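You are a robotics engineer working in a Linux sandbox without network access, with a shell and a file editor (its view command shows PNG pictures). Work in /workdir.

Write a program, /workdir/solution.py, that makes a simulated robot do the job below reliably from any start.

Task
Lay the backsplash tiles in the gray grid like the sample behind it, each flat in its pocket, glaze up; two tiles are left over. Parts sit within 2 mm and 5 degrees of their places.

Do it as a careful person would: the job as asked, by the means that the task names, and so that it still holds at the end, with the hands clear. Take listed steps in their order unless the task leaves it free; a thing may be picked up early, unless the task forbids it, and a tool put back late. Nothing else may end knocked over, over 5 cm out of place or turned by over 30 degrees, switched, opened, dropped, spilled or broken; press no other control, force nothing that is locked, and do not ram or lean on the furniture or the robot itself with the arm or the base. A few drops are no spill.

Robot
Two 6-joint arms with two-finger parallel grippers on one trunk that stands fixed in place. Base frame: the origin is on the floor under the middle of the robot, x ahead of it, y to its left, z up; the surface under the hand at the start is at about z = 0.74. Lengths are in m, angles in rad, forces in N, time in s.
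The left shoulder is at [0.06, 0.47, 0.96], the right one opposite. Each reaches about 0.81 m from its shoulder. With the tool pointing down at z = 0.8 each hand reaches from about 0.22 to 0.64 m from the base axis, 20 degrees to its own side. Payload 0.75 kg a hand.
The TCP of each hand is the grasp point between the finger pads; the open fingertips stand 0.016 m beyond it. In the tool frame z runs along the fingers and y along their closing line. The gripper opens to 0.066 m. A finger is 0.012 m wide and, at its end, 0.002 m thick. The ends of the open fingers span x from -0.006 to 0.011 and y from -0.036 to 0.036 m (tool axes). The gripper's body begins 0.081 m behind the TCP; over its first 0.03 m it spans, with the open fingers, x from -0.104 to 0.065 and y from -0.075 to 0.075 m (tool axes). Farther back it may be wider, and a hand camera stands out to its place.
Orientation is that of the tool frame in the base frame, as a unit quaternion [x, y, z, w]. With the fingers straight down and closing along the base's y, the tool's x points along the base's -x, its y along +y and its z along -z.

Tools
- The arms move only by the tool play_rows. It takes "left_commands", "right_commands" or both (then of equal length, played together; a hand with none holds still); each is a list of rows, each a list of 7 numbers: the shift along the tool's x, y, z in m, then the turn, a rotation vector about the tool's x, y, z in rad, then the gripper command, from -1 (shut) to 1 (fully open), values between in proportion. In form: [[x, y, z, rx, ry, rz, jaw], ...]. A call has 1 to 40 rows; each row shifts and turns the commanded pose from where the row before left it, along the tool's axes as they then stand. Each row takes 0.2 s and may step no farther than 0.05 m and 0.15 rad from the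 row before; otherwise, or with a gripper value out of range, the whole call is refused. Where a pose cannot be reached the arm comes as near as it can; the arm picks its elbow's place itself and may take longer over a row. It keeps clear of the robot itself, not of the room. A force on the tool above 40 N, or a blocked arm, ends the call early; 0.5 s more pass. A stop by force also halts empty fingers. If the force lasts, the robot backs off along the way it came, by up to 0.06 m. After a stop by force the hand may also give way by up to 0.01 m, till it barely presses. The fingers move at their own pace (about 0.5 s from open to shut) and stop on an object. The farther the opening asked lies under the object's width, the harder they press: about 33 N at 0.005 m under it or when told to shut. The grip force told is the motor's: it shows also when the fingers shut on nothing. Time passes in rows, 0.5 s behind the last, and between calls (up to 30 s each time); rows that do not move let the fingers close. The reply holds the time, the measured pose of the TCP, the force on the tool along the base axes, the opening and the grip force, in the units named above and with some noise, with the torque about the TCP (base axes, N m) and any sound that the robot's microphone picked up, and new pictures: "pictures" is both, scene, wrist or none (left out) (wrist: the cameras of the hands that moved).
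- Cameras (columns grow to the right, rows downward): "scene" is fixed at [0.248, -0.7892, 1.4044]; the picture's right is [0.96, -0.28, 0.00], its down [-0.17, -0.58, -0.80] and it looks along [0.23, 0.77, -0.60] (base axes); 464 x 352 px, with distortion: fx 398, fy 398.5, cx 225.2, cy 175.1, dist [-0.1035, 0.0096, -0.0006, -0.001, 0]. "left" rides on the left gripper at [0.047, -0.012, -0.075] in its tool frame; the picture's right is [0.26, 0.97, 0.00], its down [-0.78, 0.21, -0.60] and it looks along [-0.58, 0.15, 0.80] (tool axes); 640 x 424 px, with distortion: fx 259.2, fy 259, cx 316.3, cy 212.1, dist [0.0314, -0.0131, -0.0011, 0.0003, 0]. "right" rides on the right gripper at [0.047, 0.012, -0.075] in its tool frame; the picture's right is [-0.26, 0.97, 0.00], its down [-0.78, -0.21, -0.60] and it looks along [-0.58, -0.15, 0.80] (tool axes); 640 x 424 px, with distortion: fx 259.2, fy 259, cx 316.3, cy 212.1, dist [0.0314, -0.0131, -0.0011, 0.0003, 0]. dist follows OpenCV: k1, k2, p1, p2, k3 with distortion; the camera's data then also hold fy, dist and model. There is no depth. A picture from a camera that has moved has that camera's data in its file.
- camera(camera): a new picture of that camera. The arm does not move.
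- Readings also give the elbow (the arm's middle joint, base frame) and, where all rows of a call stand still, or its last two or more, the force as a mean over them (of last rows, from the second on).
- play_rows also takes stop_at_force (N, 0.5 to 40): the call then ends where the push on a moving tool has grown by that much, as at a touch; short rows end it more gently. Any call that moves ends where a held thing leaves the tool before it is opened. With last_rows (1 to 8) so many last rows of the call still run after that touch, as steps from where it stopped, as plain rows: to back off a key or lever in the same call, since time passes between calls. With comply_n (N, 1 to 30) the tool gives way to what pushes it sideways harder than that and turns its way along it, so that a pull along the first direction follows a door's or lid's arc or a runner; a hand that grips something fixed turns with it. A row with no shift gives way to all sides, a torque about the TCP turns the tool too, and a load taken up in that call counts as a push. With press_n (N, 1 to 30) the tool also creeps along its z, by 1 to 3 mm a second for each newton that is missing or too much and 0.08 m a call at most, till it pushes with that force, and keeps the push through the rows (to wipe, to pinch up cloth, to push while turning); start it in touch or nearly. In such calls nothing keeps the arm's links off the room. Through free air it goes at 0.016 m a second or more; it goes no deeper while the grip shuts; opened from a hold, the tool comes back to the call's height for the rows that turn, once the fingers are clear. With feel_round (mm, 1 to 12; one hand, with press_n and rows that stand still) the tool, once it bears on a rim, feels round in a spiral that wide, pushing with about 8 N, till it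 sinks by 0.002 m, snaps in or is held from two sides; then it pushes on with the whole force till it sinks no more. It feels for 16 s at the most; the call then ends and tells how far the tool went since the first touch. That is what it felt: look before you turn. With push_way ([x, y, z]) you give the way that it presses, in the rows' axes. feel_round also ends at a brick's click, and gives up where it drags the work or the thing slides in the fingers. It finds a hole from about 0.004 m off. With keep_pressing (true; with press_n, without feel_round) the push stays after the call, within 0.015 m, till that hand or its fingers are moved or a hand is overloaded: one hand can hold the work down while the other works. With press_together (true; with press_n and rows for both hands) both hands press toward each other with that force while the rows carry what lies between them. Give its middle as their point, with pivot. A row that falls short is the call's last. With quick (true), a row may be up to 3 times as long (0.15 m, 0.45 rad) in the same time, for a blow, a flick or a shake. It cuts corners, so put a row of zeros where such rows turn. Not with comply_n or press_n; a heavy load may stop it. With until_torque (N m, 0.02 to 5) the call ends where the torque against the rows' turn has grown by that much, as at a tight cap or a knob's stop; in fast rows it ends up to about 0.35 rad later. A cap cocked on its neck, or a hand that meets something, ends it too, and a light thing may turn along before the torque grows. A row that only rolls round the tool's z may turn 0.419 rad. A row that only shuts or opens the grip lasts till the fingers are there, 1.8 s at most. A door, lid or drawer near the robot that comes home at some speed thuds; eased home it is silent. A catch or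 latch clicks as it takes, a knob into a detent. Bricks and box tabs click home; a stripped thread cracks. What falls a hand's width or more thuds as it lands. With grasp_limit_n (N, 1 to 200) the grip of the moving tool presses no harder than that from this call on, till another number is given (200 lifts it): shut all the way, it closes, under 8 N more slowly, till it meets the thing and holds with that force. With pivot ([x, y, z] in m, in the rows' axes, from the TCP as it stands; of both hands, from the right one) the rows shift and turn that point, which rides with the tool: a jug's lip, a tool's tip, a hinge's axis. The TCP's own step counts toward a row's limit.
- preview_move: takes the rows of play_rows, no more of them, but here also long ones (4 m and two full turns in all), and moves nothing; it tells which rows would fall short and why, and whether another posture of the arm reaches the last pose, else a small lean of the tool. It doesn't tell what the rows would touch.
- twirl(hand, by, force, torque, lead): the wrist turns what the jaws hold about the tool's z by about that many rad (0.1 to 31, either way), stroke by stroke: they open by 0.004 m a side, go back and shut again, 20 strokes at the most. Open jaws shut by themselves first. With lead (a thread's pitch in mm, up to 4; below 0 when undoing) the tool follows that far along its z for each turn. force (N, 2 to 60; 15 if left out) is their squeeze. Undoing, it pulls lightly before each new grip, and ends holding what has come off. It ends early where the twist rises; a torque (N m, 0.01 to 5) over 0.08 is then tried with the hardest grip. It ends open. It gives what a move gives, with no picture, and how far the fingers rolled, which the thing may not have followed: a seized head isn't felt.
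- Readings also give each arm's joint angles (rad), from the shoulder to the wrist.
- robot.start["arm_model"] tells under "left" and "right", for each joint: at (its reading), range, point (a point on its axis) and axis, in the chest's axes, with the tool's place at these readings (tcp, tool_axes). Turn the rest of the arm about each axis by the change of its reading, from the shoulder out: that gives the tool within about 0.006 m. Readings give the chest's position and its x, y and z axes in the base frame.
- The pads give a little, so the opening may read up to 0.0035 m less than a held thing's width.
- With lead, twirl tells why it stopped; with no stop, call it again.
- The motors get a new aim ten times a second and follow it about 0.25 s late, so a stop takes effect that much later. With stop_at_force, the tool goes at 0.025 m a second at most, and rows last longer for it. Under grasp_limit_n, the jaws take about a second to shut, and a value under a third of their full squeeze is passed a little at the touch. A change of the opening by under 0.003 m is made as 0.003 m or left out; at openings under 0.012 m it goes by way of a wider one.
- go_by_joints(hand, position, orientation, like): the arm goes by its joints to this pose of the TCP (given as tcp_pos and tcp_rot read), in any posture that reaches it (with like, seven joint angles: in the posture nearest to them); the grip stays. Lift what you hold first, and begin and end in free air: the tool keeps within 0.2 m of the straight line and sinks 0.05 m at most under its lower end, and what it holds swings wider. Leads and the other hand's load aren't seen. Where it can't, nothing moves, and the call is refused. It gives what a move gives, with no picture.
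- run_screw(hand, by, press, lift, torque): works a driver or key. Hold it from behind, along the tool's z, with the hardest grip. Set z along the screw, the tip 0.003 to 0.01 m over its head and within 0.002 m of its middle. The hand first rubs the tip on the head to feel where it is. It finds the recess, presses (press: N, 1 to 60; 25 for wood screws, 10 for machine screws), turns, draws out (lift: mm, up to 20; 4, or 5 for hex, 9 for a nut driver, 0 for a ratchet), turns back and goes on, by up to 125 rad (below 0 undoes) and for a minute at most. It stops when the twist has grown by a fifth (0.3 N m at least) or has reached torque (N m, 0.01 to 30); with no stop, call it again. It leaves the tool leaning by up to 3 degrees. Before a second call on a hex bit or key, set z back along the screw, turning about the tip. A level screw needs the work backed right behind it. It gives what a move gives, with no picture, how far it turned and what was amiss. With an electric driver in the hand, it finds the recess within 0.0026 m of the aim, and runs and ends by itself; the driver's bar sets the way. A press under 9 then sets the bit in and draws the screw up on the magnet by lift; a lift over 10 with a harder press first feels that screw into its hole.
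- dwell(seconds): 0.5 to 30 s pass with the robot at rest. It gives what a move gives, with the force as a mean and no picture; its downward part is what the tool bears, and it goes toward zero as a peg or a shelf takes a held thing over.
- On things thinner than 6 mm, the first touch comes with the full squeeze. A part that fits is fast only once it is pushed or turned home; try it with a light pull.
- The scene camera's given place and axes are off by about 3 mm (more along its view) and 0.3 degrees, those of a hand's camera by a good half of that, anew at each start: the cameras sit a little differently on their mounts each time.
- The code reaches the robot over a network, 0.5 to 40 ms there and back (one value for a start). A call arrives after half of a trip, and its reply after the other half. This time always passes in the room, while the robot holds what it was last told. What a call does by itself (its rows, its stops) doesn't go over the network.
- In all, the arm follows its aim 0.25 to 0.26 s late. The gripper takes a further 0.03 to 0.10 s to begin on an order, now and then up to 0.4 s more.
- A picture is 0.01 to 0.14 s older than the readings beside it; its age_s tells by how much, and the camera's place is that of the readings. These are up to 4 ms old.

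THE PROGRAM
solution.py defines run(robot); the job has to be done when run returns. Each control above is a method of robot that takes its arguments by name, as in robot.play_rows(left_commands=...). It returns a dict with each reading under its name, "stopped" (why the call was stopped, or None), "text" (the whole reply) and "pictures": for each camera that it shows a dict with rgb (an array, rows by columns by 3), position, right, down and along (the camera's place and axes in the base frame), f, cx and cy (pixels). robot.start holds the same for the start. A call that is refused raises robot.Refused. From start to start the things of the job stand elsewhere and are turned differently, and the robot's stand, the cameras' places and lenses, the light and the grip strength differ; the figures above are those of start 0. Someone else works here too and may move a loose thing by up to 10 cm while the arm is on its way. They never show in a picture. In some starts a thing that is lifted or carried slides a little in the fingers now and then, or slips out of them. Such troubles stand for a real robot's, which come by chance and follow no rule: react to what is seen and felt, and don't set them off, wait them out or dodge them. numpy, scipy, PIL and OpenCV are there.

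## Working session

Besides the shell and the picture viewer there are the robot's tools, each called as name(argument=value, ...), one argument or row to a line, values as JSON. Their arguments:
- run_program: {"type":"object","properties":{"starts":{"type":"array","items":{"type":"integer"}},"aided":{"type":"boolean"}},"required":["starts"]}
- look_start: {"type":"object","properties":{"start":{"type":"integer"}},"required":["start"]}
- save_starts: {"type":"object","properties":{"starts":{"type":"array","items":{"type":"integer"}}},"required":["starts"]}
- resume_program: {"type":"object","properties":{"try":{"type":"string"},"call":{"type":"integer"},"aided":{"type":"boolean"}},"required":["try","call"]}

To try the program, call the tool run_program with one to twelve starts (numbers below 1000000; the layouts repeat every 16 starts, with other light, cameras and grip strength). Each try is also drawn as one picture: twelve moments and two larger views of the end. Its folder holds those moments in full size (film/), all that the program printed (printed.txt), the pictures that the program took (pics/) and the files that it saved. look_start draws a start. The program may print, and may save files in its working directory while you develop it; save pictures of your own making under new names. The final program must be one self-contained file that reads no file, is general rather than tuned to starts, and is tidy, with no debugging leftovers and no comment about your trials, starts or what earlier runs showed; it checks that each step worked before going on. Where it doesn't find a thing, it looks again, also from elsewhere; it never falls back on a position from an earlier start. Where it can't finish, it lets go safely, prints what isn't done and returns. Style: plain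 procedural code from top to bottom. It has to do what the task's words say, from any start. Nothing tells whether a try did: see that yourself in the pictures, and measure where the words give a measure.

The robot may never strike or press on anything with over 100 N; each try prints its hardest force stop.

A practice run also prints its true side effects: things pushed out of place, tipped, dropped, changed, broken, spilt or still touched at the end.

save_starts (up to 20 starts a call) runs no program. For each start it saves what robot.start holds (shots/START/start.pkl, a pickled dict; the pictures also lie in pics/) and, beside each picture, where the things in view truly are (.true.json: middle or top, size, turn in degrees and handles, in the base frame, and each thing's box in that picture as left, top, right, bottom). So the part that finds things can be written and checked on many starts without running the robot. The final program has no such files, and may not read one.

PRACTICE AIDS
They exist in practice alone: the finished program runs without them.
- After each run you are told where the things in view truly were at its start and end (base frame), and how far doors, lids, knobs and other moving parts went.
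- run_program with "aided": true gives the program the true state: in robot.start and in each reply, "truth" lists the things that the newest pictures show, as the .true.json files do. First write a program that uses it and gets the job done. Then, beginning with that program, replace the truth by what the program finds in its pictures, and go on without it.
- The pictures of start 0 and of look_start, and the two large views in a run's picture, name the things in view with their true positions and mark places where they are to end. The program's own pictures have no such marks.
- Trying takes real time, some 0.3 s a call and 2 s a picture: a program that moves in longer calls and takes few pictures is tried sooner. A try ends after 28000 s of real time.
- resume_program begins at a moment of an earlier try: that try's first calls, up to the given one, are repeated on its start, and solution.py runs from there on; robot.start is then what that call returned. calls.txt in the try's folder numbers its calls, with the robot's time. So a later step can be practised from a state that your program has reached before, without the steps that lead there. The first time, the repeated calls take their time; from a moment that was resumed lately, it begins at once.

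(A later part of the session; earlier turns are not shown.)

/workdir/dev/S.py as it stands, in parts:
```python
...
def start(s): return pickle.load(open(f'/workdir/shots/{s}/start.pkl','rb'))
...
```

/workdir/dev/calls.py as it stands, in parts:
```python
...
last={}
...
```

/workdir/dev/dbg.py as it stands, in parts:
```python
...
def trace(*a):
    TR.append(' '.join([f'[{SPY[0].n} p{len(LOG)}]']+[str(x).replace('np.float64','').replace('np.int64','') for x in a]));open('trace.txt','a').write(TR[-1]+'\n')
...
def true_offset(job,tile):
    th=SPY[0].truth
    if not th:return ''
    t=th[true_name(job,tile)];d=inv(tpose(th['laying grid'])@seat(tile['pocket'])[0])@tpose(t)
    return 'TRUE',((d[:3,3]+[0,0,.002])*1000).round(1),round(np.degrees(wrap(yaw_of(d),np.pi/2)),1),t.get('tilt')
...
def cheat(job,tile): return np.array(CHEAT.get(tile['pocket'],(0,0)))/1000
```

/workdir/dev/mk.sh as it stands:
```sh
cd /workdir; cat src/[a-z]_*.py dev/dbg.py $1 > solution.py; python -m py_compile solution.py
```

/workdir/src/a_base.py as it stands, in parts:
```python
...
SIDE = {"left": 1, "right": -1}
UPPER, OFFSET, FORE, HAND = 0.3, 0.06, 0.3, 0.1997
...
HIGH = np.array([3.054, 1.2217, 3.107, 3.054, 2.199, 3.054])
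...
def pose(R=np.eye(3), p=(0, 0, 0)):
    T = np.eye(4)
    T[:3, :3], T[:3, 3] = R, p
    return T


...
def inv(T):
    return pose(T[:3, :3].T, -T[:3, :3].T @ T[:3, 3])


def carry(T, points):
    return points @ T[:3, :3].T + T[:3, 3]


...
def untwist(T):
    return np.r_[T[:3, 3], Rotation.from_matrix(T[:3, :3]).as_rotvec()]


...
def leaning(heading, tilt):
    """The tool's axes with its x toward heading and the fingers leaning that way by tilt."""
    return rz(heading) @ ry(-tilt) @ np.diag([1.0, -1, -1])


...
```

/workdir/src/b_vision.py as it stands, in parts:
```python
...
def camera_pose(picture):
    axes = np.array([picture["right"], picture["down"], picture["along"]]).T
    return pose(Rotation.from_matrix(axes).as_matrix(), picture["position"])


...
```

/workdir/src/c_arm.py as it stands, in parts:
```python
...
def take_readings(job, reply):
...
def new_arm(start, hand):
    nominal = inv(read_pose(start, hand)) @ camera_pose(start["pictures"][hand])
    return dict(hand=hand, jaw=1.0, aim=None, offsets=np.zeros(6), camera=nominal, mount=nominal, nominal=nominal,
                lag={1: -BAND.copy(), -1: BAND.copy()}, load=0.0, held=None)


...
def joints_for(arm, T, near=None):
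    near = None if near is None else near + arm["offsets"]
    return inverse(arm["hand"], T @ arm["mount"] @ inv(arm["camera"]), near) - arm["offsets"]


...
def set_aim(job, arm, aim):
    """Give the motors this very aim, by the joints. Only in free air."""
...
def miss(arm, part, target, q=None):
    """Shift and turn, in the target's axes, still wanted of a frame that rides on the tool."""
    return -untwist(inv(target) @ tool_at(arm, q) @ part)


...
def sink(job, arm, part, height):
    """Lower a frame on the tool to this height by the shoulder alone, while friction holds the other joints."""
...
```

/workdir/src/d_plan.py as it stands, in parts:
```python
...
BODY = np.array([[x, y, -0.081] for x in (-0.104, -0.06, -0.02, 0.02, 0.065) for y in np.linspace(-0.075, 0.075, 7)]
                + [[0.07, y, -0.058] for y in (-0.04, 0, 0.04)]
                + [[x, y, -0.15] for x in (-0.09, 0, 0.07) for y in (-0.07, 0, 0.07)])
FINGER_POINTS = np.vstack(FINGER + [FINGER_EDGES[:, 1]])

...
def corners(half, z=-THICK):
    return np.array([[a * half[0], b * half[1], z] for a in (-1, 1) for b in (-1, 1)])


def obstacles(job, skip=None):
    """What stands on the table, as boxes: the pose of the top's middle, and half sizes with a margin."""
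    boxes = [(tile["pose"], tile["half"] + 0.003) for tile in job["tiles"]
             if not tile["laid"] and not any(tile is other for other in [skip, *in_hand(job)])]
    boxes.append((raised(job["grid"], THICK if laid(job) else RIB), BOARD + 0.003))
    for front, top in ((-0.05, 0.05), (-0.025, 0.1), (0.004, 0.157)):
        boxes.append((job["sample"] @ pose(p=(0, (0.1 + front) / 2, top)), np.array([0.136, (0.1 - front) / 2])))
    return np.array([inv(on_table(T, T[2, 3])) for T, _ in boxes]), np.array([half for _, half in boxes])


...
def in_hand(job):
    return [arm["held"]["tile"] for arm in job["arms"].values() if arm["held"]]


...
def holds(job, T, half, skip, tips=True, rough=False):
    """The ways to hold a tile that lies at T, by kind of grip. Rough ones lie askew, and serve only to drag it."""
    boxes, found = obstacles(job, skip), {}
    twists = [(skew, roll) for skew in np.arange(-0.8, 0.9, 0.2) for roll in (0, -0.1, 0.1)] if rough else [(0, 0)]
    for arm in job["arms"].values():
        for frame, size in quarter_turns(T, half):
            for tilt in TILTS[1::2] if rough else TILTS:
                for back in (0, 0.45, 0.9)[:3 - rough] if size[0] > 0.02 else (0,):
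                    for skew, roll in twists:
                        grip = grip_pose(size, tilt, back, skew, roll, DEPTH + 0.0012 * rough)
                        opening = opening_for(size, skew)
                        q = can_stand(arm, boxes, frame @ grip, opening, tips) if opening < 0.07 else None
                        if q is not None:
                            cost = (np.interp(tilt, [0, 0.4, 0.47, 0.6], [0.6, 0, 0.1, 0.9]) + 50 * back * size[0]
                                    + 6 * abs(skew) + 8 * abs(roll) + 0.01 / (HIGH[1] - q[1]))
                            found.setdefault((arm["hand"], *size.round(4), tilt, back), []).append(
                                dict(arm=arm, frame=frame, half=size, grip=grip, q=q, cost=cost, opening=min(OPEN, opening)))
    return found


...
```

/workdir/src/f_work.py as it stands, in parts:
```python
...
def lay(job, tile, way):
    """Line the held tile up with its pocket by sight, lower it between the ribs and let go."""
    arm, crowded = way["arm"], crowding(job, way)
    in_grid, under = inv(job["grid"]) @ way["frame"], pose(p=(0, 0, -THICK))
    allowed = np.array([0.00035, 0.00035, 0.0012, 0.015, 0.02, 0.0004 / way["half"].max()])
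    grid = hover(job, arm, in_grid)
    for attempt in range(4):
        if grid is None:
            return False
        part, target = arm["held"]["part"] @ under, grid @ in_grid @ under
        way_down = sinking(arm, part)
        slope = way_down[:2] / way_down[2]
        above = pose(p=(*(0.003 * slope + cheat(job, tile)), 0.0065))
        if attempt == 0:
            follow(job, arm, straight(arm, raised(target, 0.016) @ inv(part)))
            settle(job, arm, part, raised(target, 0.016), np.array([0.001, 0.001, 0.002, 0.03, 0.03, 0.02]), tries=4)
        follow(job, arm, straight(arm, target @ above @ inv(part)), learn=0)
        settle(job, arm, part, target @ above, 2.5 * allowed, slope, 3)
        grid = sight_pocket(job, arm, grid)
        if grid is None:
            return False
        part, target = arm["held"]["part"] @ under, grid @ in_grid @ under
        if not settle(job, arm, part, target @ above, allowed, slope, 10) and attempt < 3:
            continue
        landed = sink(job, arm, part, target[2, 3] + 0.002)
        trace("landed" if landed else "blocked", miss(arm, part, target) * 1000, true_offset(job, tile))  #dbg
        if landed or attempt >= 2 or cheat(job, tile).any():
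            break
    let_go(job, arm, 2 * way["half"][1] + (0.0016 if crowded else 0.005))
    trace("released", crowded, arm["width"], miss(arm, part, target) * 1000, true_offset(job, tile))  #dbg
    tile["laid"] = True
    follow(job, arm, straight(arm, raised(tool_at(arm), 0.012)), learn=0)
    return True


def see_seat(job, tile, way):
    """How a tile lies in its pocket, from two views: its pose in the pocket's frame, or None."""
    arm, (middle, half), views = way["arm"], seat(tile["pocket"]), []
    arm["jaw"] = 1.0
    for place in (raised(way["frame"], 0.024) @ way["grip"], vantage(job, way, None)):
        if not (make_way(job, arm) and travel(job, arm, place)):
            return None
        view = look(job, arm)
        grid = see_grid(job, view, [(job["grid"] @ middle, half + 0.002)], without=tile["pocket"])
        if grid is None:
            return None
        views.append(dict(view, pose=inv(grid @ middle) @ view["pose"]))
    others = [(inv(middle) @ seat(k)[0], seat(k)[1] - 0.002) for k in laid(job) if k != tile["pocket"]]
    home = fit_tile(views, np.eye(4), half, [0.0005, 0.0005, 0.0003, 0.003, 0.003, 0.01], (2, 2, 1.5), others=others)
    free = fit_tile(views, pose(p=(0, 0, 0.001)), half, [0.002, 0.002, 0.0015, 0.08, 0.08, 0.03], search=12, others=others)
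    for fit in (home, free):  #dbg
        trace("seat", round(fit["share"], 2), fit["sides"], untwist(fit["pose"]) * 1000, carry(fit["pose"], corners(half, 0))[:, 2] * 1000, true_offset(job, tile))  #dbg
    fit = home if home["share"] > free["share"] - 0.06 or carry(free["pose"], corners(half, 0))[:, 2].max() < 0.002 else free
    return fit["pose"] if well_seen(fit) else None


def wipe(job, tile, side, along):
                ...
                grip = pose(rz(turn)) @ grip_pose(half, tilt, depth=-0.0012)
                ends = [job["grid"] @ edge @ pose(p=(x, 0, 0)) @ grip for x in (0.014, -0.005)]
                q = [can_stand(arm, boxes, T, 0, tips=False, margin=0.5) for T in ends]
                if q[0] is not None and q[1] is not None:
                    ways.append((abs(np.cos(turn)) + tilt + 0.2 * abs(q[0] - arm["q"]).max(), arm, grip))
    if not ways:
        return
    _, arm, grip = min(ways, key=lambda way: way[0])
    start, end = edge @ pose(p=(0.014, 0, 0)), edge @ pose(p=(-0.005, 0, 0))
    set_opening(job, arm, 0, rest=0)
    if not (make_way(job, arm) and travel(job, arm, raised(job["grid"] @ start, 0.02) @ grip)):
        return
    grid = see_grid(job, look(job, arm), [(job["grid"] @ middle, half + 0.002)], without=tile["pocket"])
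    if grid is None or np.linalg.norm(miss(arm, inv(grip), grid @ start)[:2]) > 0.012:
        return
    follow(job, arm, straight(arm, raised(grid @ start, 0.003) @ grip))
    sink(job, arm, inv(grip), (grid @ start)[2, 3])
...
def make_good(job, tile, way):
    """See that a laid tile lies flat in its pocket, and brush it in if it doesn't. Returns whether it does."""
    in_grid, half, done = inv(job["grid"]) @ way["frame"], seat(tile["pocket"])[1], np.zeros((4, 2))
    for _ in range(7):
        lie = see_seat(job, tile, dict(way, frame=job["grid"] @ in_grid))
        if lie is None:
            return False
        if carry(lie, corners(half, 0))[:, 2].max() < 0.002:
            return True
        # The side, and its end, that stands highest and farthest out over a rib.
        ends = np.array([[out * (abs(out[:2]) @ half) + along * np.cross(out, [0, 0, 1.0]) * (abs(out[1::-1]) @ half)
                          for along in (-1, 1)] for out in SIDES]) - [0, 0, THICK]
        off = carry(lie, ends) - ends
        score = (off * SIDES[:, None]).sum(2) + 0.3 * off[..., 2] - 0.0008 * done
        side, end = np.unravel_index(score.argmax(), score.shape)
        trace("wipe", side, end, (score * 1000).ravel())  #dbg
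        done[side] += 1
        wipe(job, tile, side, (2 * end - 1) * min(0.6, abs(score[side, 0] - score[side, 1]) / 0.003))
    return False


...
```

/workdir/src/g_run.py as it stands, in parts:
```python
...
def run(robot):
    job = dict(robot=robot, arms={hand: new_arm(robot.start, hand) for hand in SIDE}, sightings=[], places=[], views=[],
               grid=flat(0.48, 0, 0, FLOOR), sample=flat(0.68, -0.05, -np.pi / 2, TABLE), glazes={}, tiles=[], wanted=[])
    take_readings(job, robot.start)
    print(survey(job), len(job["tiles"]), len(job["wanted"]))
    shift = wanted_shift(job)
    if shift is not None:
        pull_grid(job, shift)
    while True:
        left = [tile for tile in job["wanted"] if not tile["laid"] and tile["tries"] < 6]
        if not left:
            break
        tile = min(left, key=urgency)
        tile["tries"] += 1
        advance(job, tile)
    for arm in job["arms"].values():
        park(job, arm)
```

```bash
cd /workdir; grep -l -E "feel_round|press_n" dev/*.py src_old/* ; grep -n -E "feel_round|press_n" dev/*.py | cut -c1-220 | head -20; cat dev/calls.py dev/show.py dev/S.py; cat runs/013_start4/printed.txt | tail -20; ls runs/013_start4
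```

```text
from S import *
C=pickle.load(open(glob.glob(f'/workdir/runs/{sys.argv[1]}*/calls.pkl')[0],'rb'));a,b=int(sys.argv[2]),int(sys.argv[3])
np.set_printoptions(precision=1,suppress=True,linewidth=220,formatter={'float':lambda x:'%6.1f'%x})
last={}
for c in C:
    p=last.get(c['hand']);last[c['hand']]=c
    if a<=c['n']<=b and p:
        tip=carry(c['tool'],TIP[0]);d=tip-carry(p['tool'],TIP[0])
        print(c['n'],c['hand'][0],'%-18s'%'/'.join(c['fn'])[:18],'%2d'%c['rows'],'tip',tip*1000,'d',d*1000,'lag',(c['q']-c['aim']-c['sag'])*1000,'dq',np.clip((c['q']-p['q'])*1000,-999,999),'F',np.array(c['force']),c['stopped'] or '')
from S import *
L=log(sys.argv[1]);sel=eval(sys.argv[2]);sc=float(sys.argv[3]) if len(sys.argv)>3 else .6
cols=int(sys.argv[4]) if len(sys.argv)>4 else 4
crop=eval(sys.argv[5]) if len(sys.argv)>5 else (0,0,640,424)
ims=[]
for i in sel:
    if i>=len(L):break
    im=cv2.resize(rgb(L[i])[crop[1]:crop[3],crop[0]:crop[2],::-1],None,fx=sc,fy=sc,interpolation=cv2.INTER_AREA if sc<1 else cv2.INTER_CUBIC);cv2.putText(im,f"{i} {L[i]['tag']}",(3,im.shape[0]-6),0,.45,(0,255,255));ims.append(im)
cv2.imwrite('m.png',sheet(ims,cols))
import glob,pickle,json,sys,time
for _f in sorted(glob.glob('/workdir/src/[a-y]_*.py')): exec(compile(open(_f).read(),_f,'exec'))
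np.set_printoptions(precision=4,suppress=True,linewidth=180)
from lib import sheet,plot
def truth(s):
    th={}
    for c in ['scene','left','right']:
        for t in json.load(open(f'/workdir/shots/{s}/pics/000_{c}.true.json'))['things']: th[t['name']]=t
    return th
def start(s): return pickle.load(open(f'/workdir/shots/{s}/start.pkl','rb'))
def tcp(r,h): return pose(Rotation.from_quat(r[h+'_tcp_rot']).as_matrix(),r[h+'_tcp_pos'])
def rgb(e): return e['rgb'] if e['rgb'].ndim==3 else cv2.imdecode(e['rgb'],1)
def trace(*a):pass
def log(r): return pickle.load(open(glob.glob(f'/workdir/runs/{r}*/log.pkl')[0],'rb'))
def logview(e):
    v=make_view(dict(e['view'],rgb=rgb(e)),e['mount'],e['width']);v['pose']=e['view']['pose'];v['q']=e['view']['q'];return v
def outline(im,v,T,half,col=(0,0,255),k=1,o=(0,0)):
    P=np.array([[1,1,0],[1,-1,0],[-1,-1,0],[-1,1,0]])*np.r_[half,0];u=(project(v,carry(inv(v['pose'])@T,P))-o+.5)*k-.5
    cv2.polylines(im,[(u*16).round().astype(np.int32)],True,col,1,cv2.LINE_AA,4)
None 14 12
calls 942 pics 167 real 659 cpu 122
calls.pkl
calls.txt
film
film.png
log.pkl
pics
printed.txt
solution.py
trace.txt
```

```bash
cd /workdir/dev; python - <<'E'
import cv2
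im=cv2.imread('/workdir/shots/9/pics/000_scene.png');cv2.imwrite('m.png',cv2.resize(im,None,fx=2,fy=2,interpolation=cv2.INTER_CUBIC))
E
python calls.py 013_start9 1107 1116 | cut -c1-230; grep -n -i "left the tool\|stopped" ../runs/013_start9/printed.txt ../runs/013_start4/printed.txt; sed -n '1108,1113p' ../runs/013_start9/calls.txt | cut -c1-250; cat xhead.py | head -40
```

```text
1107 r settle/take         2 tip [ 454.8 -254.7  749.1] d [   1.7    0.9    2.9] lag [   0.3   19.9   -5.4   -3.3    4.6    1.1] dq [   0.3   -2.8   -7.0   -0.2    5.6    7.1] F [  -0.7   -0.5   -3.1] 
1108 r relax/take          1 tip [ 455.0 -254.6  749.4] d [   0.2    0.1    0.3] lag [  -0.0   -1.0    0.1   -0.3    0.1    0.1] dq [   0.0    0.1   -1.4   -0.0    1.3    0.1] F [  -3.4   -2.1    0.0] 
1109 r set_opening/take    4 tip [ 455.2 -254.4  749.5] d [   0.2    0.2    0.1] lag [   0.5   -1.7    0.5   -0.9   -1.4    0.8] dq [   0.5   -0.7    0.4   -0.6   -1.6    0.6] F [  -2.4   -1.0   -0.3] 
1110 r follow/travel      21 tip [ 468.7 -223.4  794.1] d [  13.5   31.0   44.5] lag [-267.0 -243.8  388.6 -129.9  431.8 -1707.6] dq [  40.9  -56.1  -75.3   14.5   46.8  249.4] F [   0.1    0.3    0.3] stopped in row 5 (right hand
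1112 r relax/let_go        1 tip [ 470.9 -222.9  801.5] d [   2.3    0.5    7.4] lag [  -0.2   -2.3    2.3   -1.4   -2.4    0.1] dq [  -0.1  -16.2    1.0   -2.5    0.0   -1.0] F [   1.4    0.2   -2.4] 
1113 r set_opening/let_go  3 tip [ 471.2 -223.1  801.6] d [   0.2   -0.2    0.1] lag [  -0.7   -0.5    2.4   -1.6   -1.9   -0.4] dq [  -0.5    0.2   -0.7   -0.2    0.5   -0.4] F [   0.7   -0.6   -0.2] 
1114 r follow/travel      38 tip [ 408.8 -191.8  922.8] d [ -62.4   31.3  121.2] lag [  -1.0   -1.3   -7.7    3.9    3.7    5.8] dq [ 475.4 -594.8  680.4 -863.4 -463.2 -999.0] F [   2.3    2.6    0.9] 
../runs/013_start9/printed.txt:2:The right arm was stopped: stopped in row 5 (right hand): the held thing left the tool; the commanded pose is now the measured one
1108 1751.4 s play_rows
1109 1752.9 s play_rows
1110 1755.0 s play_rows
1111 1755.8 s go_by_joints
1112 1756.5 s play_rows
1113 1758.0 s play_rows


import pickle,time
np.set_printoptions(precision=2,suppress=True,linewidth=200)
LOG=[]
class Spy:
    def __init__(s,r): s.r=r;s.start=r.start;s.Refused=r.Refused;s.n=0;s.truth={t['name']:t for t in r.start.get('truth',[])}
    def __getattr__(s,k):
        def f(**a):
            r=getattr(s.r,k)(**a);s.n+=1
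            for t in r.get('truth',[]):s.truth[t['name']]=t
            return r
        return f
def tpose(job,name):
    t=job['robot'].truth[name];return flat(*t['centre'][:2],np.radians(t['yaw']),t['centre'][2]+(.004 if 'grid' in name else .006))
def tshow(job,name):
    t=job['robot'].truth[name];return (t['centre'],t['yaw'],t['tilt'])
def snap(job,arm,tag):
    v=look(job,arm)
    LOG.append(dict(tag=tag,hand=arm['hand'],rgb=v['colour'].astype(np.uint8),view={k:v[k] for k in('f','fy','cx','cy','dist','q','pose')},mount=arm['mount'],width=arm['width'],truth=dict(job['robot'].truth),G=job['places'][-1] if job['places'] else None))
    return v
def begin(robot):
    robot=Spy(robot);st=robot.start
    job=dict(robot=robot,arms={h:new_arm(st,h) for h in SIDE},sightings=[],places=[]);take_readings(job,st);return job
PARK=lambda h:pose(leaning(-SIDE[h]*.6,0),(0.28,0.36*SIDE[h],0.95))
def survey(job,hands=('right','left')):
    st=job['robot'].start
    for h,arm in job['arms'].items():
        v=make_view(st['pictures'][h]);arm['mount']=arm['camera']=fit_mount([v],arm['nominal'])
        set_aim(job,arm,aim_for(arm,joints_for(arm,PARK(h)),np.zeros(6)))
    G=tpose(job,'laying grid');job['places']=[G]
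    for h in hands:
        arm=job['arms'][h];s=SIDE[h];views=[]
        for dy,d,hd,tl in[(.05,.22,-.9,.15),(0,.20,-1.6,.6),(0,.30,-.8,.45),(0,.19,.1,.7),(.06,.2,.7,.35),(.03,.26,-.2,.1)]:
            R=leaning(hd*s,tl);q=joints_for(arm,pose(R,G[:3,3]+[0,dy*s,0]-R@(arm['mount'][:3,3]+d*np.array([-.3,0,.954]))))
            if (q<LOW).any() or (q>HIGH).any():print('skip',q);continue
            if abs(q[5]-arm['q'][5])>3:
                follow(job,arm,straight(arm,raised(tool_at(arm),.95-tool_at(arm)[2,3])))
            follow(job,arm,[q]);v=snap(job,arm,'cal');views.append(v)
            f=find_grid(v,G,.06,12)
```

View /workdir/dev/m.png

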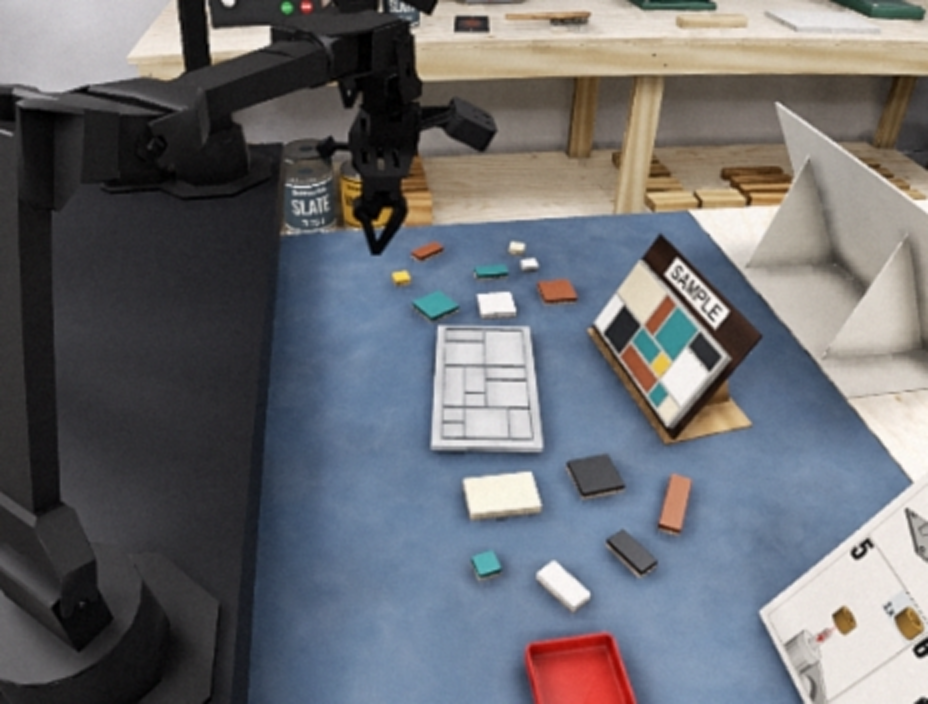

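```bash
cd /workdir; cat > dev/x.py <<'E'
def run(robot):
    job = dict(robot=robot, arms={hand: new_arm(robot.start, hand) for hand in SIDE})
    take_readings(job, robot.start)
    a=job['arms']['left'];set_aim(job,a,joints_for(a,pose(leaning(-0.6, 0), (0.28, 0.36, 0.95))))
    arm=job['arms']['right']
    for hd,tilt,y,z in [(0,0.4,0,.748),(0,0.05,0,.748),(0.8,.4,0,.748),(1.57,.4,0,.748),(-.8,.4,-.1,.748),(2.4,.2,-.1,.748),(0,.4,-.2,.748),(0,.4,0,.79),(0,.4,0,.84),(0,.4,0,.9),(0,.6,-.1,.748),(-1.57,.4,-.2,.748)]:
        T0=pose(leaning(hd,tilt),(0.40,y,0.9));set_aim(job,arm,joints_for(arm,T0))
        P=[T0]+[pose(leaning(hd,tilt),(x,y,z)) for x in np.arange(0.40,0.205,-0.005)]
        rows=[[*untwist(inv(A)@B).tolist(),1] for A,B in zip(P,P[1:])]
        r=robot.preview_move(right_commands=rows)
        print(hd,tilt,y,z,r['text'][:700])
E
sh dev/mk.sh dev/x.py
```

```text
(no output)
```

run_program(
  starts=[9],
  aided=true,
)

```text
start 9: the program ran to its end; ended at 28 s after 25 calls; force stops 0; side effects: none; picture: runs/014_start9/film.png
truly, at the start (base frame, m): laying grid middle [0.461, -0.065, 0.748], turned -99.0 degrees; large cream tile middle [0.445, -0.261, 0.746], turned 0.0 degrees; short brown tile middle [0.426, 0.292, 0.746], turned 33.0 degrees; square teal tile middle [0.418, 0.125, 0.746], turned -61.0 degrees; short black tile middle [0.567, -0.36, 0.746], turned -64.0 degrees; square white tile middle [0.512, 0.115, 0.746], turned -92.0 degrees; short white tile middle [0.484, -0.389, 0.746], turned -59.0 degrees; square black tile middle [0.56, -0.248, 0.746], turned -84.0 degrees; short teal tile middle [0.522, 0.211, 0.746], turned 2.0 degrees; small yellow tile middle [0.373, 0.212, 0.746], turned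 -78.0 degrees; long brown tile middle [0.639, -0.303, 0.746], turned -121.0 degrees; small teal tile middle [0.41, -0.353, 0.746], turned -78.0 degrees; small cream tile middle [0.582, 0.282, 0.746], turned -110.0 degrees; mosaic sample middle [0.714, -0.075, 0.817], turned -83.0 degrees; small white tile middle [0.59, 0.225, 0.746], turned -90.0 degrees; square brown tile middle [0.615, 0.14, 0.746], turned -90.0 degrees
truly, at the end (base frame, m): laying grid middle [0.461, -0.065, 0.748], turned -99.0 degrees; large cream tile middle [0.445, -0.261, 0.746], turned 0.0 degrees; short brown tile middle [0.426, 0.292, 0.746], turned 33.0 degrees; square teal tile middle [0.418, 0.125, 0.746], turned -61.0 degrees; short black tile middle [0.567, -0.36, 0.746], turned -64.0 degrees; square white tile middle [0.512, 0.115, 0.746], turned -92.0 degrees; short white tile middle [0.484, -0.389, 0.746], turned -59.0 degrees; square black tile middle [0.56, -0.248, 0.746], turned -84.0 degrees; short teal tile middle [0.522, 0.211, 0.746], turned 2.0 degrees; small yellow tile middle [0.373, 0.212, 0.746], turned -78.0 degrees; long brown tile middle [0.639, -0.303, 0.746], turned -121.0 degrees; small teal tile middle [0.41, -0.353, 0.746], turned -78.0 degrees; small cream tile middle [0.582, 0.282, 0.746], turned -110.0 degrees; mosaic sample middle [0.714, -0.075, 0.817], turned -83.0 degrees; scrap tray middle [0.47, -0.51, 0.751], turned -90.0 degrees; small white tile middle [0.59, 0.225, 0.746], turned -90.0 degrees
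es with the tool turned by [0.0, 0.524, 0.0] rad about the base axes)
0 0.05 0 0.748 right hand would fall short: row 26, 29, 30, 31, 32, 33, 34, 35, 38, 39, 40 (row 26: the arm would meet the robot's body; short by 0.007 m and 0.0 rad; no clear posture reaches the last pose from here; it does with the tool turned by [-0.192, 0.192, -0.017] rad about the base axes)
0.8 0.4 0 0.748 right hand would fall short: row 23, 24, 25, 26, 27, 28, 29, 30, 31, 32, 33, 34, 35, 36, 37, 38, 39, 40 (row 23: the arm would meet the robot's body; short by 0.006 m and 0.0 rad; no clear posture reaches the last pose from here)
1.57 0.4 0 0.748 right hand would fall short: row 32, 33, 34, 35, 36, 37, 38, 39, 40 (row 32: the arm would meet the robot's body; short by 0.008 m and 0.0 rad; no clear posture reaches the last pose from here)
-0.8 0.4 -0.1 0.748 right hand would fall short: row 23, 24, 25, 26, 27, 28, 29, 30, 31, 32, 33, 34, 35, 36, 37, 38, 39, 40 (row 23: the arm would meet the robot's body; short by 0.007 m and 0.0 rad; no clear posture reaches the last pose from here)
2.4 0.2 -0.1 0.748 right hand would fall short: row 36, 37, 38, 39, 40 (row 36: the arm would meet the robot's body; short by 0.005 m and 0.0 rad; no clear posture reaches the last pose from here)
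0 0.4 -0.2 0.748 right hand would fall short: row 16, 17, 18, 19, 20, 21, 22, 23, 24, 25, 26, 27, 28, 29, 30, 31, 32, 33, 34, 35, 36, 37, 38, 39, 40 (row 16: the arm would meet the robot's body; short by 0.003 m and 0.0 rad; no clear posture reaches the last pose from here; it does with the tool turned by [0.0, 0.524, 0.0] rad about the base axes)
0 0.4 0 0.79 right hand would fall short: row 21, 22, 26, 27, 29, 30, 31, 32, 33, 34, 35, 36, 38, 39, 40 (row 21: the arm would meet the robot's body; short by 0.007 m and 0.0 rad; no clear posture reaches the last pose from here; it does with the tool turned by [-0.349, 0.367, -0.14] rad about the base axes)
0 0.4 0 0.84 every row is in reach
0 0.4 0 0.9 every row is in reach
0 0.6 -0.1 0.748 right hand would fall short: row 14, 15, 16, 17, 18, 19, 20, 21, 22, 23, 24, 25, 26, 27, 28, 29, 30, 31, 32, 33, 34, 35, 36, 37, 38, 39, 40 (row 14: the arm would meet the robot's body; short by 0.003 m and 0.0 rad; no clear posture reaches the last pose from here)
-1.57 0.4 -0.2 0.748 right hand would fall short: row 32, 33, 34, 35, 36, 37, 38, 39, 40 (row 32: the arm would meet the robot's body; short by 0.008 m and 0.0 rad; no clear posture reaches the last pose from here)
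```

```bash
cd /workdir/dev; head -c 400 ../runs/014_start9/printed.txt; python - <<'E'
from S import *
for hd,tilt,y,z,row,short in [(0,0.05,0,.748,26,7),(0.8,.4,0,.748,23,6),(1.57,.4,0,.748,32,8),(-.8,.4,-.1,.748,23,7),(2.4,.2,-.1,.748,36,5),(0,.4,-.2,.748,16,3),(0,.4,0,.79,21,7),(0,.6,-.1,.748,14,3),(-1.57,.4,-.2,.748,32,8),(0,.4,0,.84,40,0)]:
    x=.4-.005*(row-1)
    T=pose(leaning(hd,tilt),(x,y,z));P=carry(T,BODY);o=np.argsort(P[:,0])
    print(hd,tilt,z,'x',round(x,3),short,'rear',P[o[0]][[0,2]],'wrist',(T[:3,3]-HAND*T[:3,2])[[0,2]],[P[P[:,2]<h,0].min(initial=9).round(3) for h in (.8,.83,.86,.9)])
# the plate's edge in the scene picture
st=start(9);p=st['pictures']['scene'];C=camera_pose(p)
for u in [(283,143),(272,300),(248,690),(279,240),(234,690),(262,300)]:
    d=cv2.undistortPoints(np.array([[[u[0]/2,u[1]/2]]]),np.array([[p['f'],0,p['cx']],[0,p['fy'],p['cy']],[0,0,1]]),np.array(p['dist']))[0,0];d=C[:3,:3]@np.r_[d,1]
    print(u,[ (C[:3,3]+d*(z-C[2,3])/d[2])[:2] for z in (.74,.8,.84,.88)])
E
```

```text
0 0.4 0 0.748 right hand would fall short: row 16, 17, 18, 19, 20, 21, 22, 23, 24, 25, 26, 27, 28, 29, 30, 31, 32, 33, 34, 35, 36, 37, 38, 39, 40 (row 16: the arm would meet the robot's body; short by 0.003 m and 0.0 rad; no clear posture reaches the last pose from here; it does with the tool turned by [0.0, 0.524, 0.0] rad about the base axes)
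0 0.05 0 0.748 right hand would fall short: row 26, 20 0.05 0.748 x 0.275 7 rear [0.1671 0.8237] wrist [0.265  0.9475] [np.float64(9.0), np.float64(0.167), np.float64(0.167), np.float64(0.167)]
0.8 0.4 0.748 x 0.29 6 rear [0.1413 0.8511] wrist [0.2358 0.9319] [np.float64(0.147), np.float64(0.147), np.float64(0.141), np.float64(0.141)]
1.57 0.4 0.748 x 0.245 8 rear [0.1699 0.7821] wrist [0.2449 0.9319] [np.float64(0.17), np.float64(0.17), np.float64(0.17), np.float64(0.17)]
-0.8 0.4 0.748 x 0.29 7 rear [0.1413 0.8511] wrist [0.2358 0.9319] [np.float64(0.147), np.float64(0.147), np.float64(0.141), np.float64(0.141)]
2.4 0.2 0.748 x 0.225 5 rear [0.1392 0.8403] wrist [0.2543 0.9437] [np.float64(9.0), np.float64(0.156), np.float64(0.139), np.float64(0.139)]
0 0.4 0.748 x 0.325 3 rear [0.1837 0.8511] wrist [0.2472 0.9319] [np.float64(0.198), np.float64(0.198), np.float64(0.184), np.float64(0.184)]
0 0.4 0.79 x 0.3 7 rear [0.1587 0.8931] wrist [0.2222 0.9739] [np.float64(9.0), np.float64(0.173), np.float64(0.173), np.float64(0.159)]
0 0.6 0.748 x 0.335 3 rear [0.176 0.821] wrist [0.2222 0.9128] [np.float64(0.203), np.float64(0.176), np.float64(0.176), np.float64(0.176)]
-1.57 0.4 0.748 x 0.245 8 rear [0.1699 0.7821] wrist [0.2449 0.9319] [np.float64(0.17), np.float64(0.17), np.float64(0.17), np.float64(0.17)]
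0 0.4 0.84 x 0.205 0 rear [0.0637 0.9431] wrist [0.1272 1.0239] [np.float64(9.0), np.float64(9.0), np.float64(9.0), np.float64(0.078)]
(283, 143) [array([0.1618, 0.8532]), array([0.1752, 0.6997]), array([0.1841, 0.5973]), array([0.193 , 0.4949])]
(272, 300) [array([0.1678, 0.193 ]), array([0.1807, 0.1007]), array([0.1892, 0.0392]), array([ 0.1978, -0.0223])]
(248, 690) [array([ 0.17  , -0.4542]), array([ 0.1826, -0.4864]), array([ 0.1911, -0.5078]), array([ 0.1995, -0.5293])]
(279, 240) [array([0.1714, 0.3885]), array([0.1839, 0.2781]), array([0.1923, 0.2045]), array([0.2006, 0.1309])]
(234, 690) [array([ 0.157 , -0.4526]), array([ 0.1709, -0.485 ]), array([ 0.1801, -0.5065]), array([ 0.1894, -0.5281])]
(262, 300) [array([0.1518, 0.1955]), array([0.1662, 0.103 ]), array([0.1757, 0.0413]), array([ 0.1853, -0.0204])]
```

```bash
cd /workdir/dev; cat > t11.py <<'E'
from S import *
R=[]
for f in sys.argv[1:]:
  for fn in glob.glob(f'/workdir/runs/{f}*/calls.pkl'):
    C=pickle.load(open(fn,'rb'));last={}
    for c in C:
        p=last.get(c['hand']);last[c['hand']]=c
        if p and c['fn'][0]=='settle':
            lag=c['q']-c['aim']-c['sag']
            R.append([c['hand']=='left',*c['q'],*lag*1000,c['n']])
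R=np.array(R)
np.set_printoptions(precision=1,suppress=True,linewidth=200)
for h in (0,1):
  for a,b in [(0,.4),(.4,.5),(.5,.6),(.6,.7),(.7,.85),(.85,1),(1,1.3),(1.3,3)]:
    m=(R[:,0]==h)&(R[:,3]>a)&(R[:,3]<=b)
    if m.sum():print(h,a,b,m.sum(),'q2 %.2f'%R[m,2].mean(),'lag rms',np.sqrt((R[m,7:13]**2).mean(0)),'max',abs(R[m,7:13]).max(0))
E
python t11.py 013 012 011; python calls.py 013_start9 150 185 | cut -c1-210
```

```text
0 0.5 0.6 19 q2 1.20 lag rms [ 2.3 11.5  9.5  8.6  6.3  5. ] max [ 5.6 23.7 20.6 13.6 16.6  9.1]
0 0.6 0.7 38 q2 1.18 lag rms [ 3.2 11.9  6.9  7.2  7.   6.1] max [ 9.8 31.7 19.6 12.5 18.1 14.5]
0 0.7 0.85 26 q2 1.09 lag rms [0.8 9.8 7.  3.7 7.1 5.5] max [ 2.4 19.6 19.6  7.9 16.1 10.8]
0 0.85 1 70 q2 0.99 lag rms [ 1.2 34.4 11.7  9.5  7.7  6.8] max [ 7.2 45.5 41.2 18.3 24.8 15.7]
0 1 1.3 90 q2 0.91 lag rms [ 1.3 10.7  5.6  6.2  5.8  5.6] max [ 6.4 23.7 21.3 16.1 19.6 15. ]
0 1.3 3 175 q2 0.69 lag rms [ 1.1 31.4 12.6 11.6  5.6  7.1] max [ 5.5 52.1 33.1 25.2 20.6 21.7]
1 0.5 0.6 21 q2 1.19 lag rms [ 1.3 11.  14.2  5.7  9.9  5.8] max [ 1.9 17.4 38.4 10.1 20.  12.4]
1 0.6 0.7 10 q2 1.19 lag rms [1.4 7.2 9.9 5.4 7.  5.6] max [ 2.1 16.7 18.6 10.4 14.7  8.7]
1 0.7 0.85 4 q2 1.15 lag rms [ 0.7 10.3  4.5  5.6  4.6  6.9] max [ 1.  20.4  6.5  7.8  6.   9.3]
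1 0.85 1 3 q2 1.01 lag rms [2.9 1.6 6.4 6.2 1.5 5. ] max [ 5.   2.5 10.9  8.3  2.1  8.1]
1 1.3 3 6 q2 0.68 lag rms [ 1.7 11.   2.2  5.5  5.3  4.9] max [ 3.1 16.7  3.7 10.1  8.2  7.9]
151 l follow/travel      40 tip [ 499.8  302.0  843.4] d [ 217.0  -57.3  -91.5] lag [  -4.3 -273.8  226.0  143.1  175.3 1769.1] dq [  -0.1  673.8 -455.3 -311.0 -463.2 -999.0] F [  -4.3    2.6   -0.3] 
152 l follow/travel      29 tip [ 576.4  266.9  788.8] d [  76.6  -35.1  -54.6] lag [  -3.8   -3.9    2.6    7.2   -0.4   -9.1] dq [   0.5  273.4 -223.5 -135.9 -175.7 -999.0] F [  -1.4    0.5   -0.7] 
155 l follow/sight_tile   8 tip [ 520.5  216.9  758.6] d [ -55.9  -50.0  -30.2] lag [   2.7  -13.0   -5.3  -11.0    4.8   14.7] dq [ 160.1   12.1  109.6 -198.8  -36.3  342.2] F [   1.1   -0.5    2.0] 
157 l follow/take         3 tip [ 525.2  218.5  752.7] d [   4.6    1.6   -6.0] lag [   5.6  -14.2    7.0    1.4    8.5    0.3] dq [  -9.2   19.6  -12.0   -7.5  -13.0    7.4] F [  -3.6    3.4    2.5] 
158 l settle/take         2 tip [ 522.9  217.6  751.7] d [  -2.3   -0.9   -1.0] lag [   3.1   -0.4    0.7   -2.2   -1.2    3.6] dq [   1.5    0.1   -0.5   21.4    3.8  -21.8] F [   0.5   -0.9   -1.4] 
159 l sink/take           3 tip [ 522.0  217.5  748.2] d [  -0.9   -0.1   -3.4] lag [   0.4  -12.5    0.8    8.8   -2.5   -7.6] dq [  -1.3    6.5   -0.4    8.2   -5.2   -8.3] F [  -2.5    2.0    1.9] 
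160 l relax/take          1 tip [ 521.9  217.3  748.2] d [  -0.1   -0.2    0.0] lag [   1.5   -1.0    2.2    1.8    0.4    0.0] dq [  -0.2   -0.4    1.0    1.2   -2.3   -0.6] F [   0.4    0.2   -0.6] 
161 l set_opening/take    4 tip [ 521.7  217.9  748.2] d [  -0.2    0.7   -0.0] lag [   2.2   -1.0    2.1   -2.3    4.7    5.3] dq [   0.7    0.0   -0.0   -4.0    4.3    5.3] F [  -0.3   -0.2    0.2] 
162 l follow/travel      40 tip [ 512.1   60.5  808.1] d [  -9.6 -157.4   59.9] lag [ -78.9 -309.3  433.2 -385.5 -159.4 -1676.9] dq [ 122.0  174.6 -644.9  642.5  478.2  999.0] F [  -7.2    6.6    1.1] 
163 l follow/travel      22 tip [ 454.7  -55.2  780.1] d [ -57.4 -115.8  -28.0] lag [   0.4  -22.2    5.9   -4.8   -4.2   -5.5] dq [  79.3  289.3 -426.9  380.7  155.1  999.0] F [  -0.5    1.2    1.1] 
166 l follow/lay          3 tip [ 456.0  -56.0  776.5] d [   1.3   -0.7   -3.6] lag [  -6.1  -18.5   10.4    1.5    0.5   -7.7] dq [   0.0   22.4  -34.1   -5.3   13.8    9.4] F [  -9.4    9.6    1.5] 
167 l settle/lay          2 tip [ 456.0  -58.6  775.4] d [   0.1   -2.7   -1.1] lag [   1.6  -13.8   -5.6   -5.9   -0.1    3.4] dq [   0.4    7.0   -6.7   10.0   -7.4   -3.0] F [   2.2   -2.9    0.6] 
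168 l settle/lay          2 tip [ 455.1  -58.7  781.0] d [  -0.9   -0.1    5.6] lag [   1.0    0.5  -20.2   -5.6   14.9    1.0] dq [  -0.2    0.8  -21.3   -0.7   27.3    9.1] F [  -6.0    5.0    0.9] 
169 l settle/lay          2 tip [ 454.8  -58.6  780.9] d [  -0.3    0.1   -0.1] lag [   1.6    0.3  -29.3   -7.4   20.0   11.6] dq [   0.4    0.7   -1.5   -1.0    2.4    2.9] F [  -4.5    4.1    1.0] 
170 l settle/lay          2 tip [ 454.6  -57.6  777.3] d [  -0.2    0.9   -3.5] lag [   1.1   -0.5  -20.1   -7.8   13.5   12.4] dq [  -0.0   -0.2   11.4   -0.8   -9.3   -0.8] F [   2.1   -1.6    1.1] 
171 l follow/lay          3 tip [ 456.0  -56.7  763.4] d [   1.4    0.9  -13.9] lag [  -4.2  -12.9  -16.5   -6.0    7.9    6.9] dq [   2.3   20.4    2.4  -12.8  -24.7   -9.4] F [  -1.3    1.6    3.0] 
172 l settle/lay          2 tip [ 455.6  -58.9  767.5] d [  -0.3   -2.2    4.1] lag [   0.4   15.8   -9.9   -5.2    5.0    1.3] dq [  -0.8   -1.3   -7.5   11.6    4.8    4.9] F [  10.0  -10.2   -3.9] 
174 l settle/lay          2 tip [ 454.8  -58.7  766.7] d [  -0.9    0.2   -0.8] lag [   1.6  -17.4   -2.3   -5.8    3.6    7.4] dq [   0.4    1.1    0.1    0.8    2.4   -8.3] F [  -3.9    3.6    2.4] 
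175 l settle/lay          2 tip [ 455.6  -58.3  763.5] d [   0.8    0.3   -3.2] lag [   0.6    6.6   -6.3    3.2    3.0   -2.5] dq [  -0.6    7.1   -3.9   -1.7   -3.6    1.6] F [   8.4  -10.0   -1.3] 
176 l settle/lay          2 tip [ 458.1  -62.5  777.4] d [   2.4   -4.2   13.9] lag [   1.9   15.2  -38.4   -8.4   19.1    7.7] dq [   0.7   -3.4  -35.9   -0.8   22.0    4.7] F [   5.4   -6.4   -1.8] 
177 l settle/lay          2 tip [ 455.5  -58.2  763.5] d [  -2.5    4.3  -13.9] lag [   0.8    3.0  -15.1   -2.3    2.9    1.2] dq [  -0.3    3.5   35.3   -0.9  -20.9   -9.2] F [   5.7   -7.0    1.6] 
178 l settle/lay          2 tip [ 454.8  -58.3  764.4] d [  -0.7   -0.1    0.9] lag [   1.1   11.9    9.3   -4.3   -3.0   -5.1] dq [  -0.1   -6.8   11.6    4.5   -4.9    2.4] F [  -0.1   -0.2   -3.4] 
179 l sink/lay            5 tip [ 454.8  -58.4  763.4] d [  -0.0   -0.2   -1.0] lag [   1.5  -28.0   18.7    2.3  -12.7   -4.2] dq [   0.3   -8.1   21.0    3.6  -18.3   -5.5] F [  -3.8    5.1    3.5] 
180 l sink/lay            2 tip [ 455.1  -58.6  763.1] d [   0.3   -0.2   -0.3] lag [   1.8  -21.2   -7.6   -4.7    7.1    5.4] dq [   0.6    2.9   -5.3   -3.3    1.6    4.1] F [   3.8   -3.7    6.3] 
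181 l sink/lay            2 tip [ 455.8  -59.2  763.2] d [   0.7   -0.5    0.1] lag [   1.0  -23.7   -1.4   -0.3    0.6    1.0] dq [  -0.2   -0.2    0.9    1.0   -4.9   -0.3] F [   3.1   -3.8    4.8] 
182 l follow/lay          3 tip [ 455.9  -60.1  765.9] d [   0.2   -0.9    2.6] lag [   1.7  -14.4    7.9    0.9   -4.8   -3.3] dq [  -0.3    5.0  -18.5    0.8   14.1   -2.7] F [   4.9   -4.4   -0.5] 
183 l settle/lay          2 tip [ 455.6  -58.8  763.4] d [  -0.3    1.2   -2.4] lag [   1.6   -4.8   11.8    4.2  -15.5   -9.0] dq [   0.4   -3.6   14.1   -3.2   -8.7   -0.5] F [   8.7  -10.6   -1.7] 
184 l settle/lay          2 tip [ 454.6  -58.0  765.2] d [  -1.0    0.8    1.8] lag [   0.5   12.3    2.4    1.3   -2.7   -2.0] dq [  -0.7   -5.5    4.6    2.1    6.2    7.3] F [   9.2   -9.8   -4.1] 
```

```bash
cd /workdir; python - <<'E'
import re
def sub(f,a,b):
    s=open(f).read();assert s.count(a)==1,(f,a,s.count(a));open(f,'w').write(s.replace(a,b))
sub('src/d_plan.py','''    boxes = [(tile["pose"], tile["half"] + 0.003) for tile in job["tiles"]
             if not tile["laid"] and not any(tile is other for other in [skip, *in_hand(job)])]
''','''    boxes = [PLATE] + [(tile["pose"], tile["half"] + 0.003) for tile in job["tiles"]
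                       if not tile["laid"] and not any(tile is other for other in [skip, *in_hand(job)])]
''')
sub('src/d_plan.py','''FINGER_POINTS = np''','''PLATE = pose(p=(0, 0, 0.835)), np.array([0.21, 0.7])        # the robot's base plate
FINGER_POINTS = np''')
sub('src/d_plan.py','0.01 / (HIGH[1] - q[1])','0.025 / (HIGH[1] - q[1])')
sub('src/f_work.py','for attempt in range(4):','for attempt in range(6):')
sub('src/f_work.py','(*(0.003 * slope + cheat(job, tile)), 0.0065)','(*(0.003 * slope), 0.0065)')
sub('src/f_work.py','slope, 10) and attempt < 3:','slope, 10) and attempt < 2:')
sub('src/f_work.py','''        if landed or attempt >= 2 or cheat(job, tile).any():
            break
''','''        if landed:
            break
    else:
        return False
''')
sub('src/f_work.py','''        landed = sink(job, arm, part, target[2, 3] + 0.002)
''','''        trace("over", attempt, crowded, miss(arm, part, target) * 1000, slope, arm["q"], true_offset(job, tile))  #dbg
        landed = sink(job, arm, part, target[2, 3] + 0.002)
''')
sub('src/f_work.py','corners(half, 0))[:, 2].max() < 0.002 else free','corners(half, 0))[:, 2].max() < 0.0028 else free')
sub('src/f_work.py','''        if carry(lie, corners(half, 0))[:, 2].max() < 0.002:''','''        if carry(lie, corners(half, 0))[:, 2].max() < 0.0028:''')
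sub('src/f_work.py','edge @ pose(p=(-0.005, 0, 0))','edge @ pose(p=(-0.001, 0, 0))')
sub('src/g_run.py','tile["tries"] < 6','tile["tries"] < 5')
E
sh dev/mk.sh; cat dev/t5.py
```

```text
from fake import *
for s in range(16):
    t0=time.time();job=fakejob(s)
    c=hardest_pocket(job,np.zeros(3));sh=wanted_shift(job)
    if sh is not None:job['grid']=pose(p=sh)@job['grid']
    r=[]
    for t in job['tiles']:
        if t['pocket'] is None:continue
        p=plan_move(job,t)
        r.append(f"{t['pocket']}:"+('NONE' if p is None else f"{p[0]['arm']['hand'][0]}{p[0]['cost']:.1f}/{p[1]['cost']:.1f}{'' if p[2] else 's'}"))
    print(s,round(c,1),sh,sh is not None and round(hardest_pocket(job,np.zeros(3)),1),*r,round(time.time()-t0),flush=True)
```

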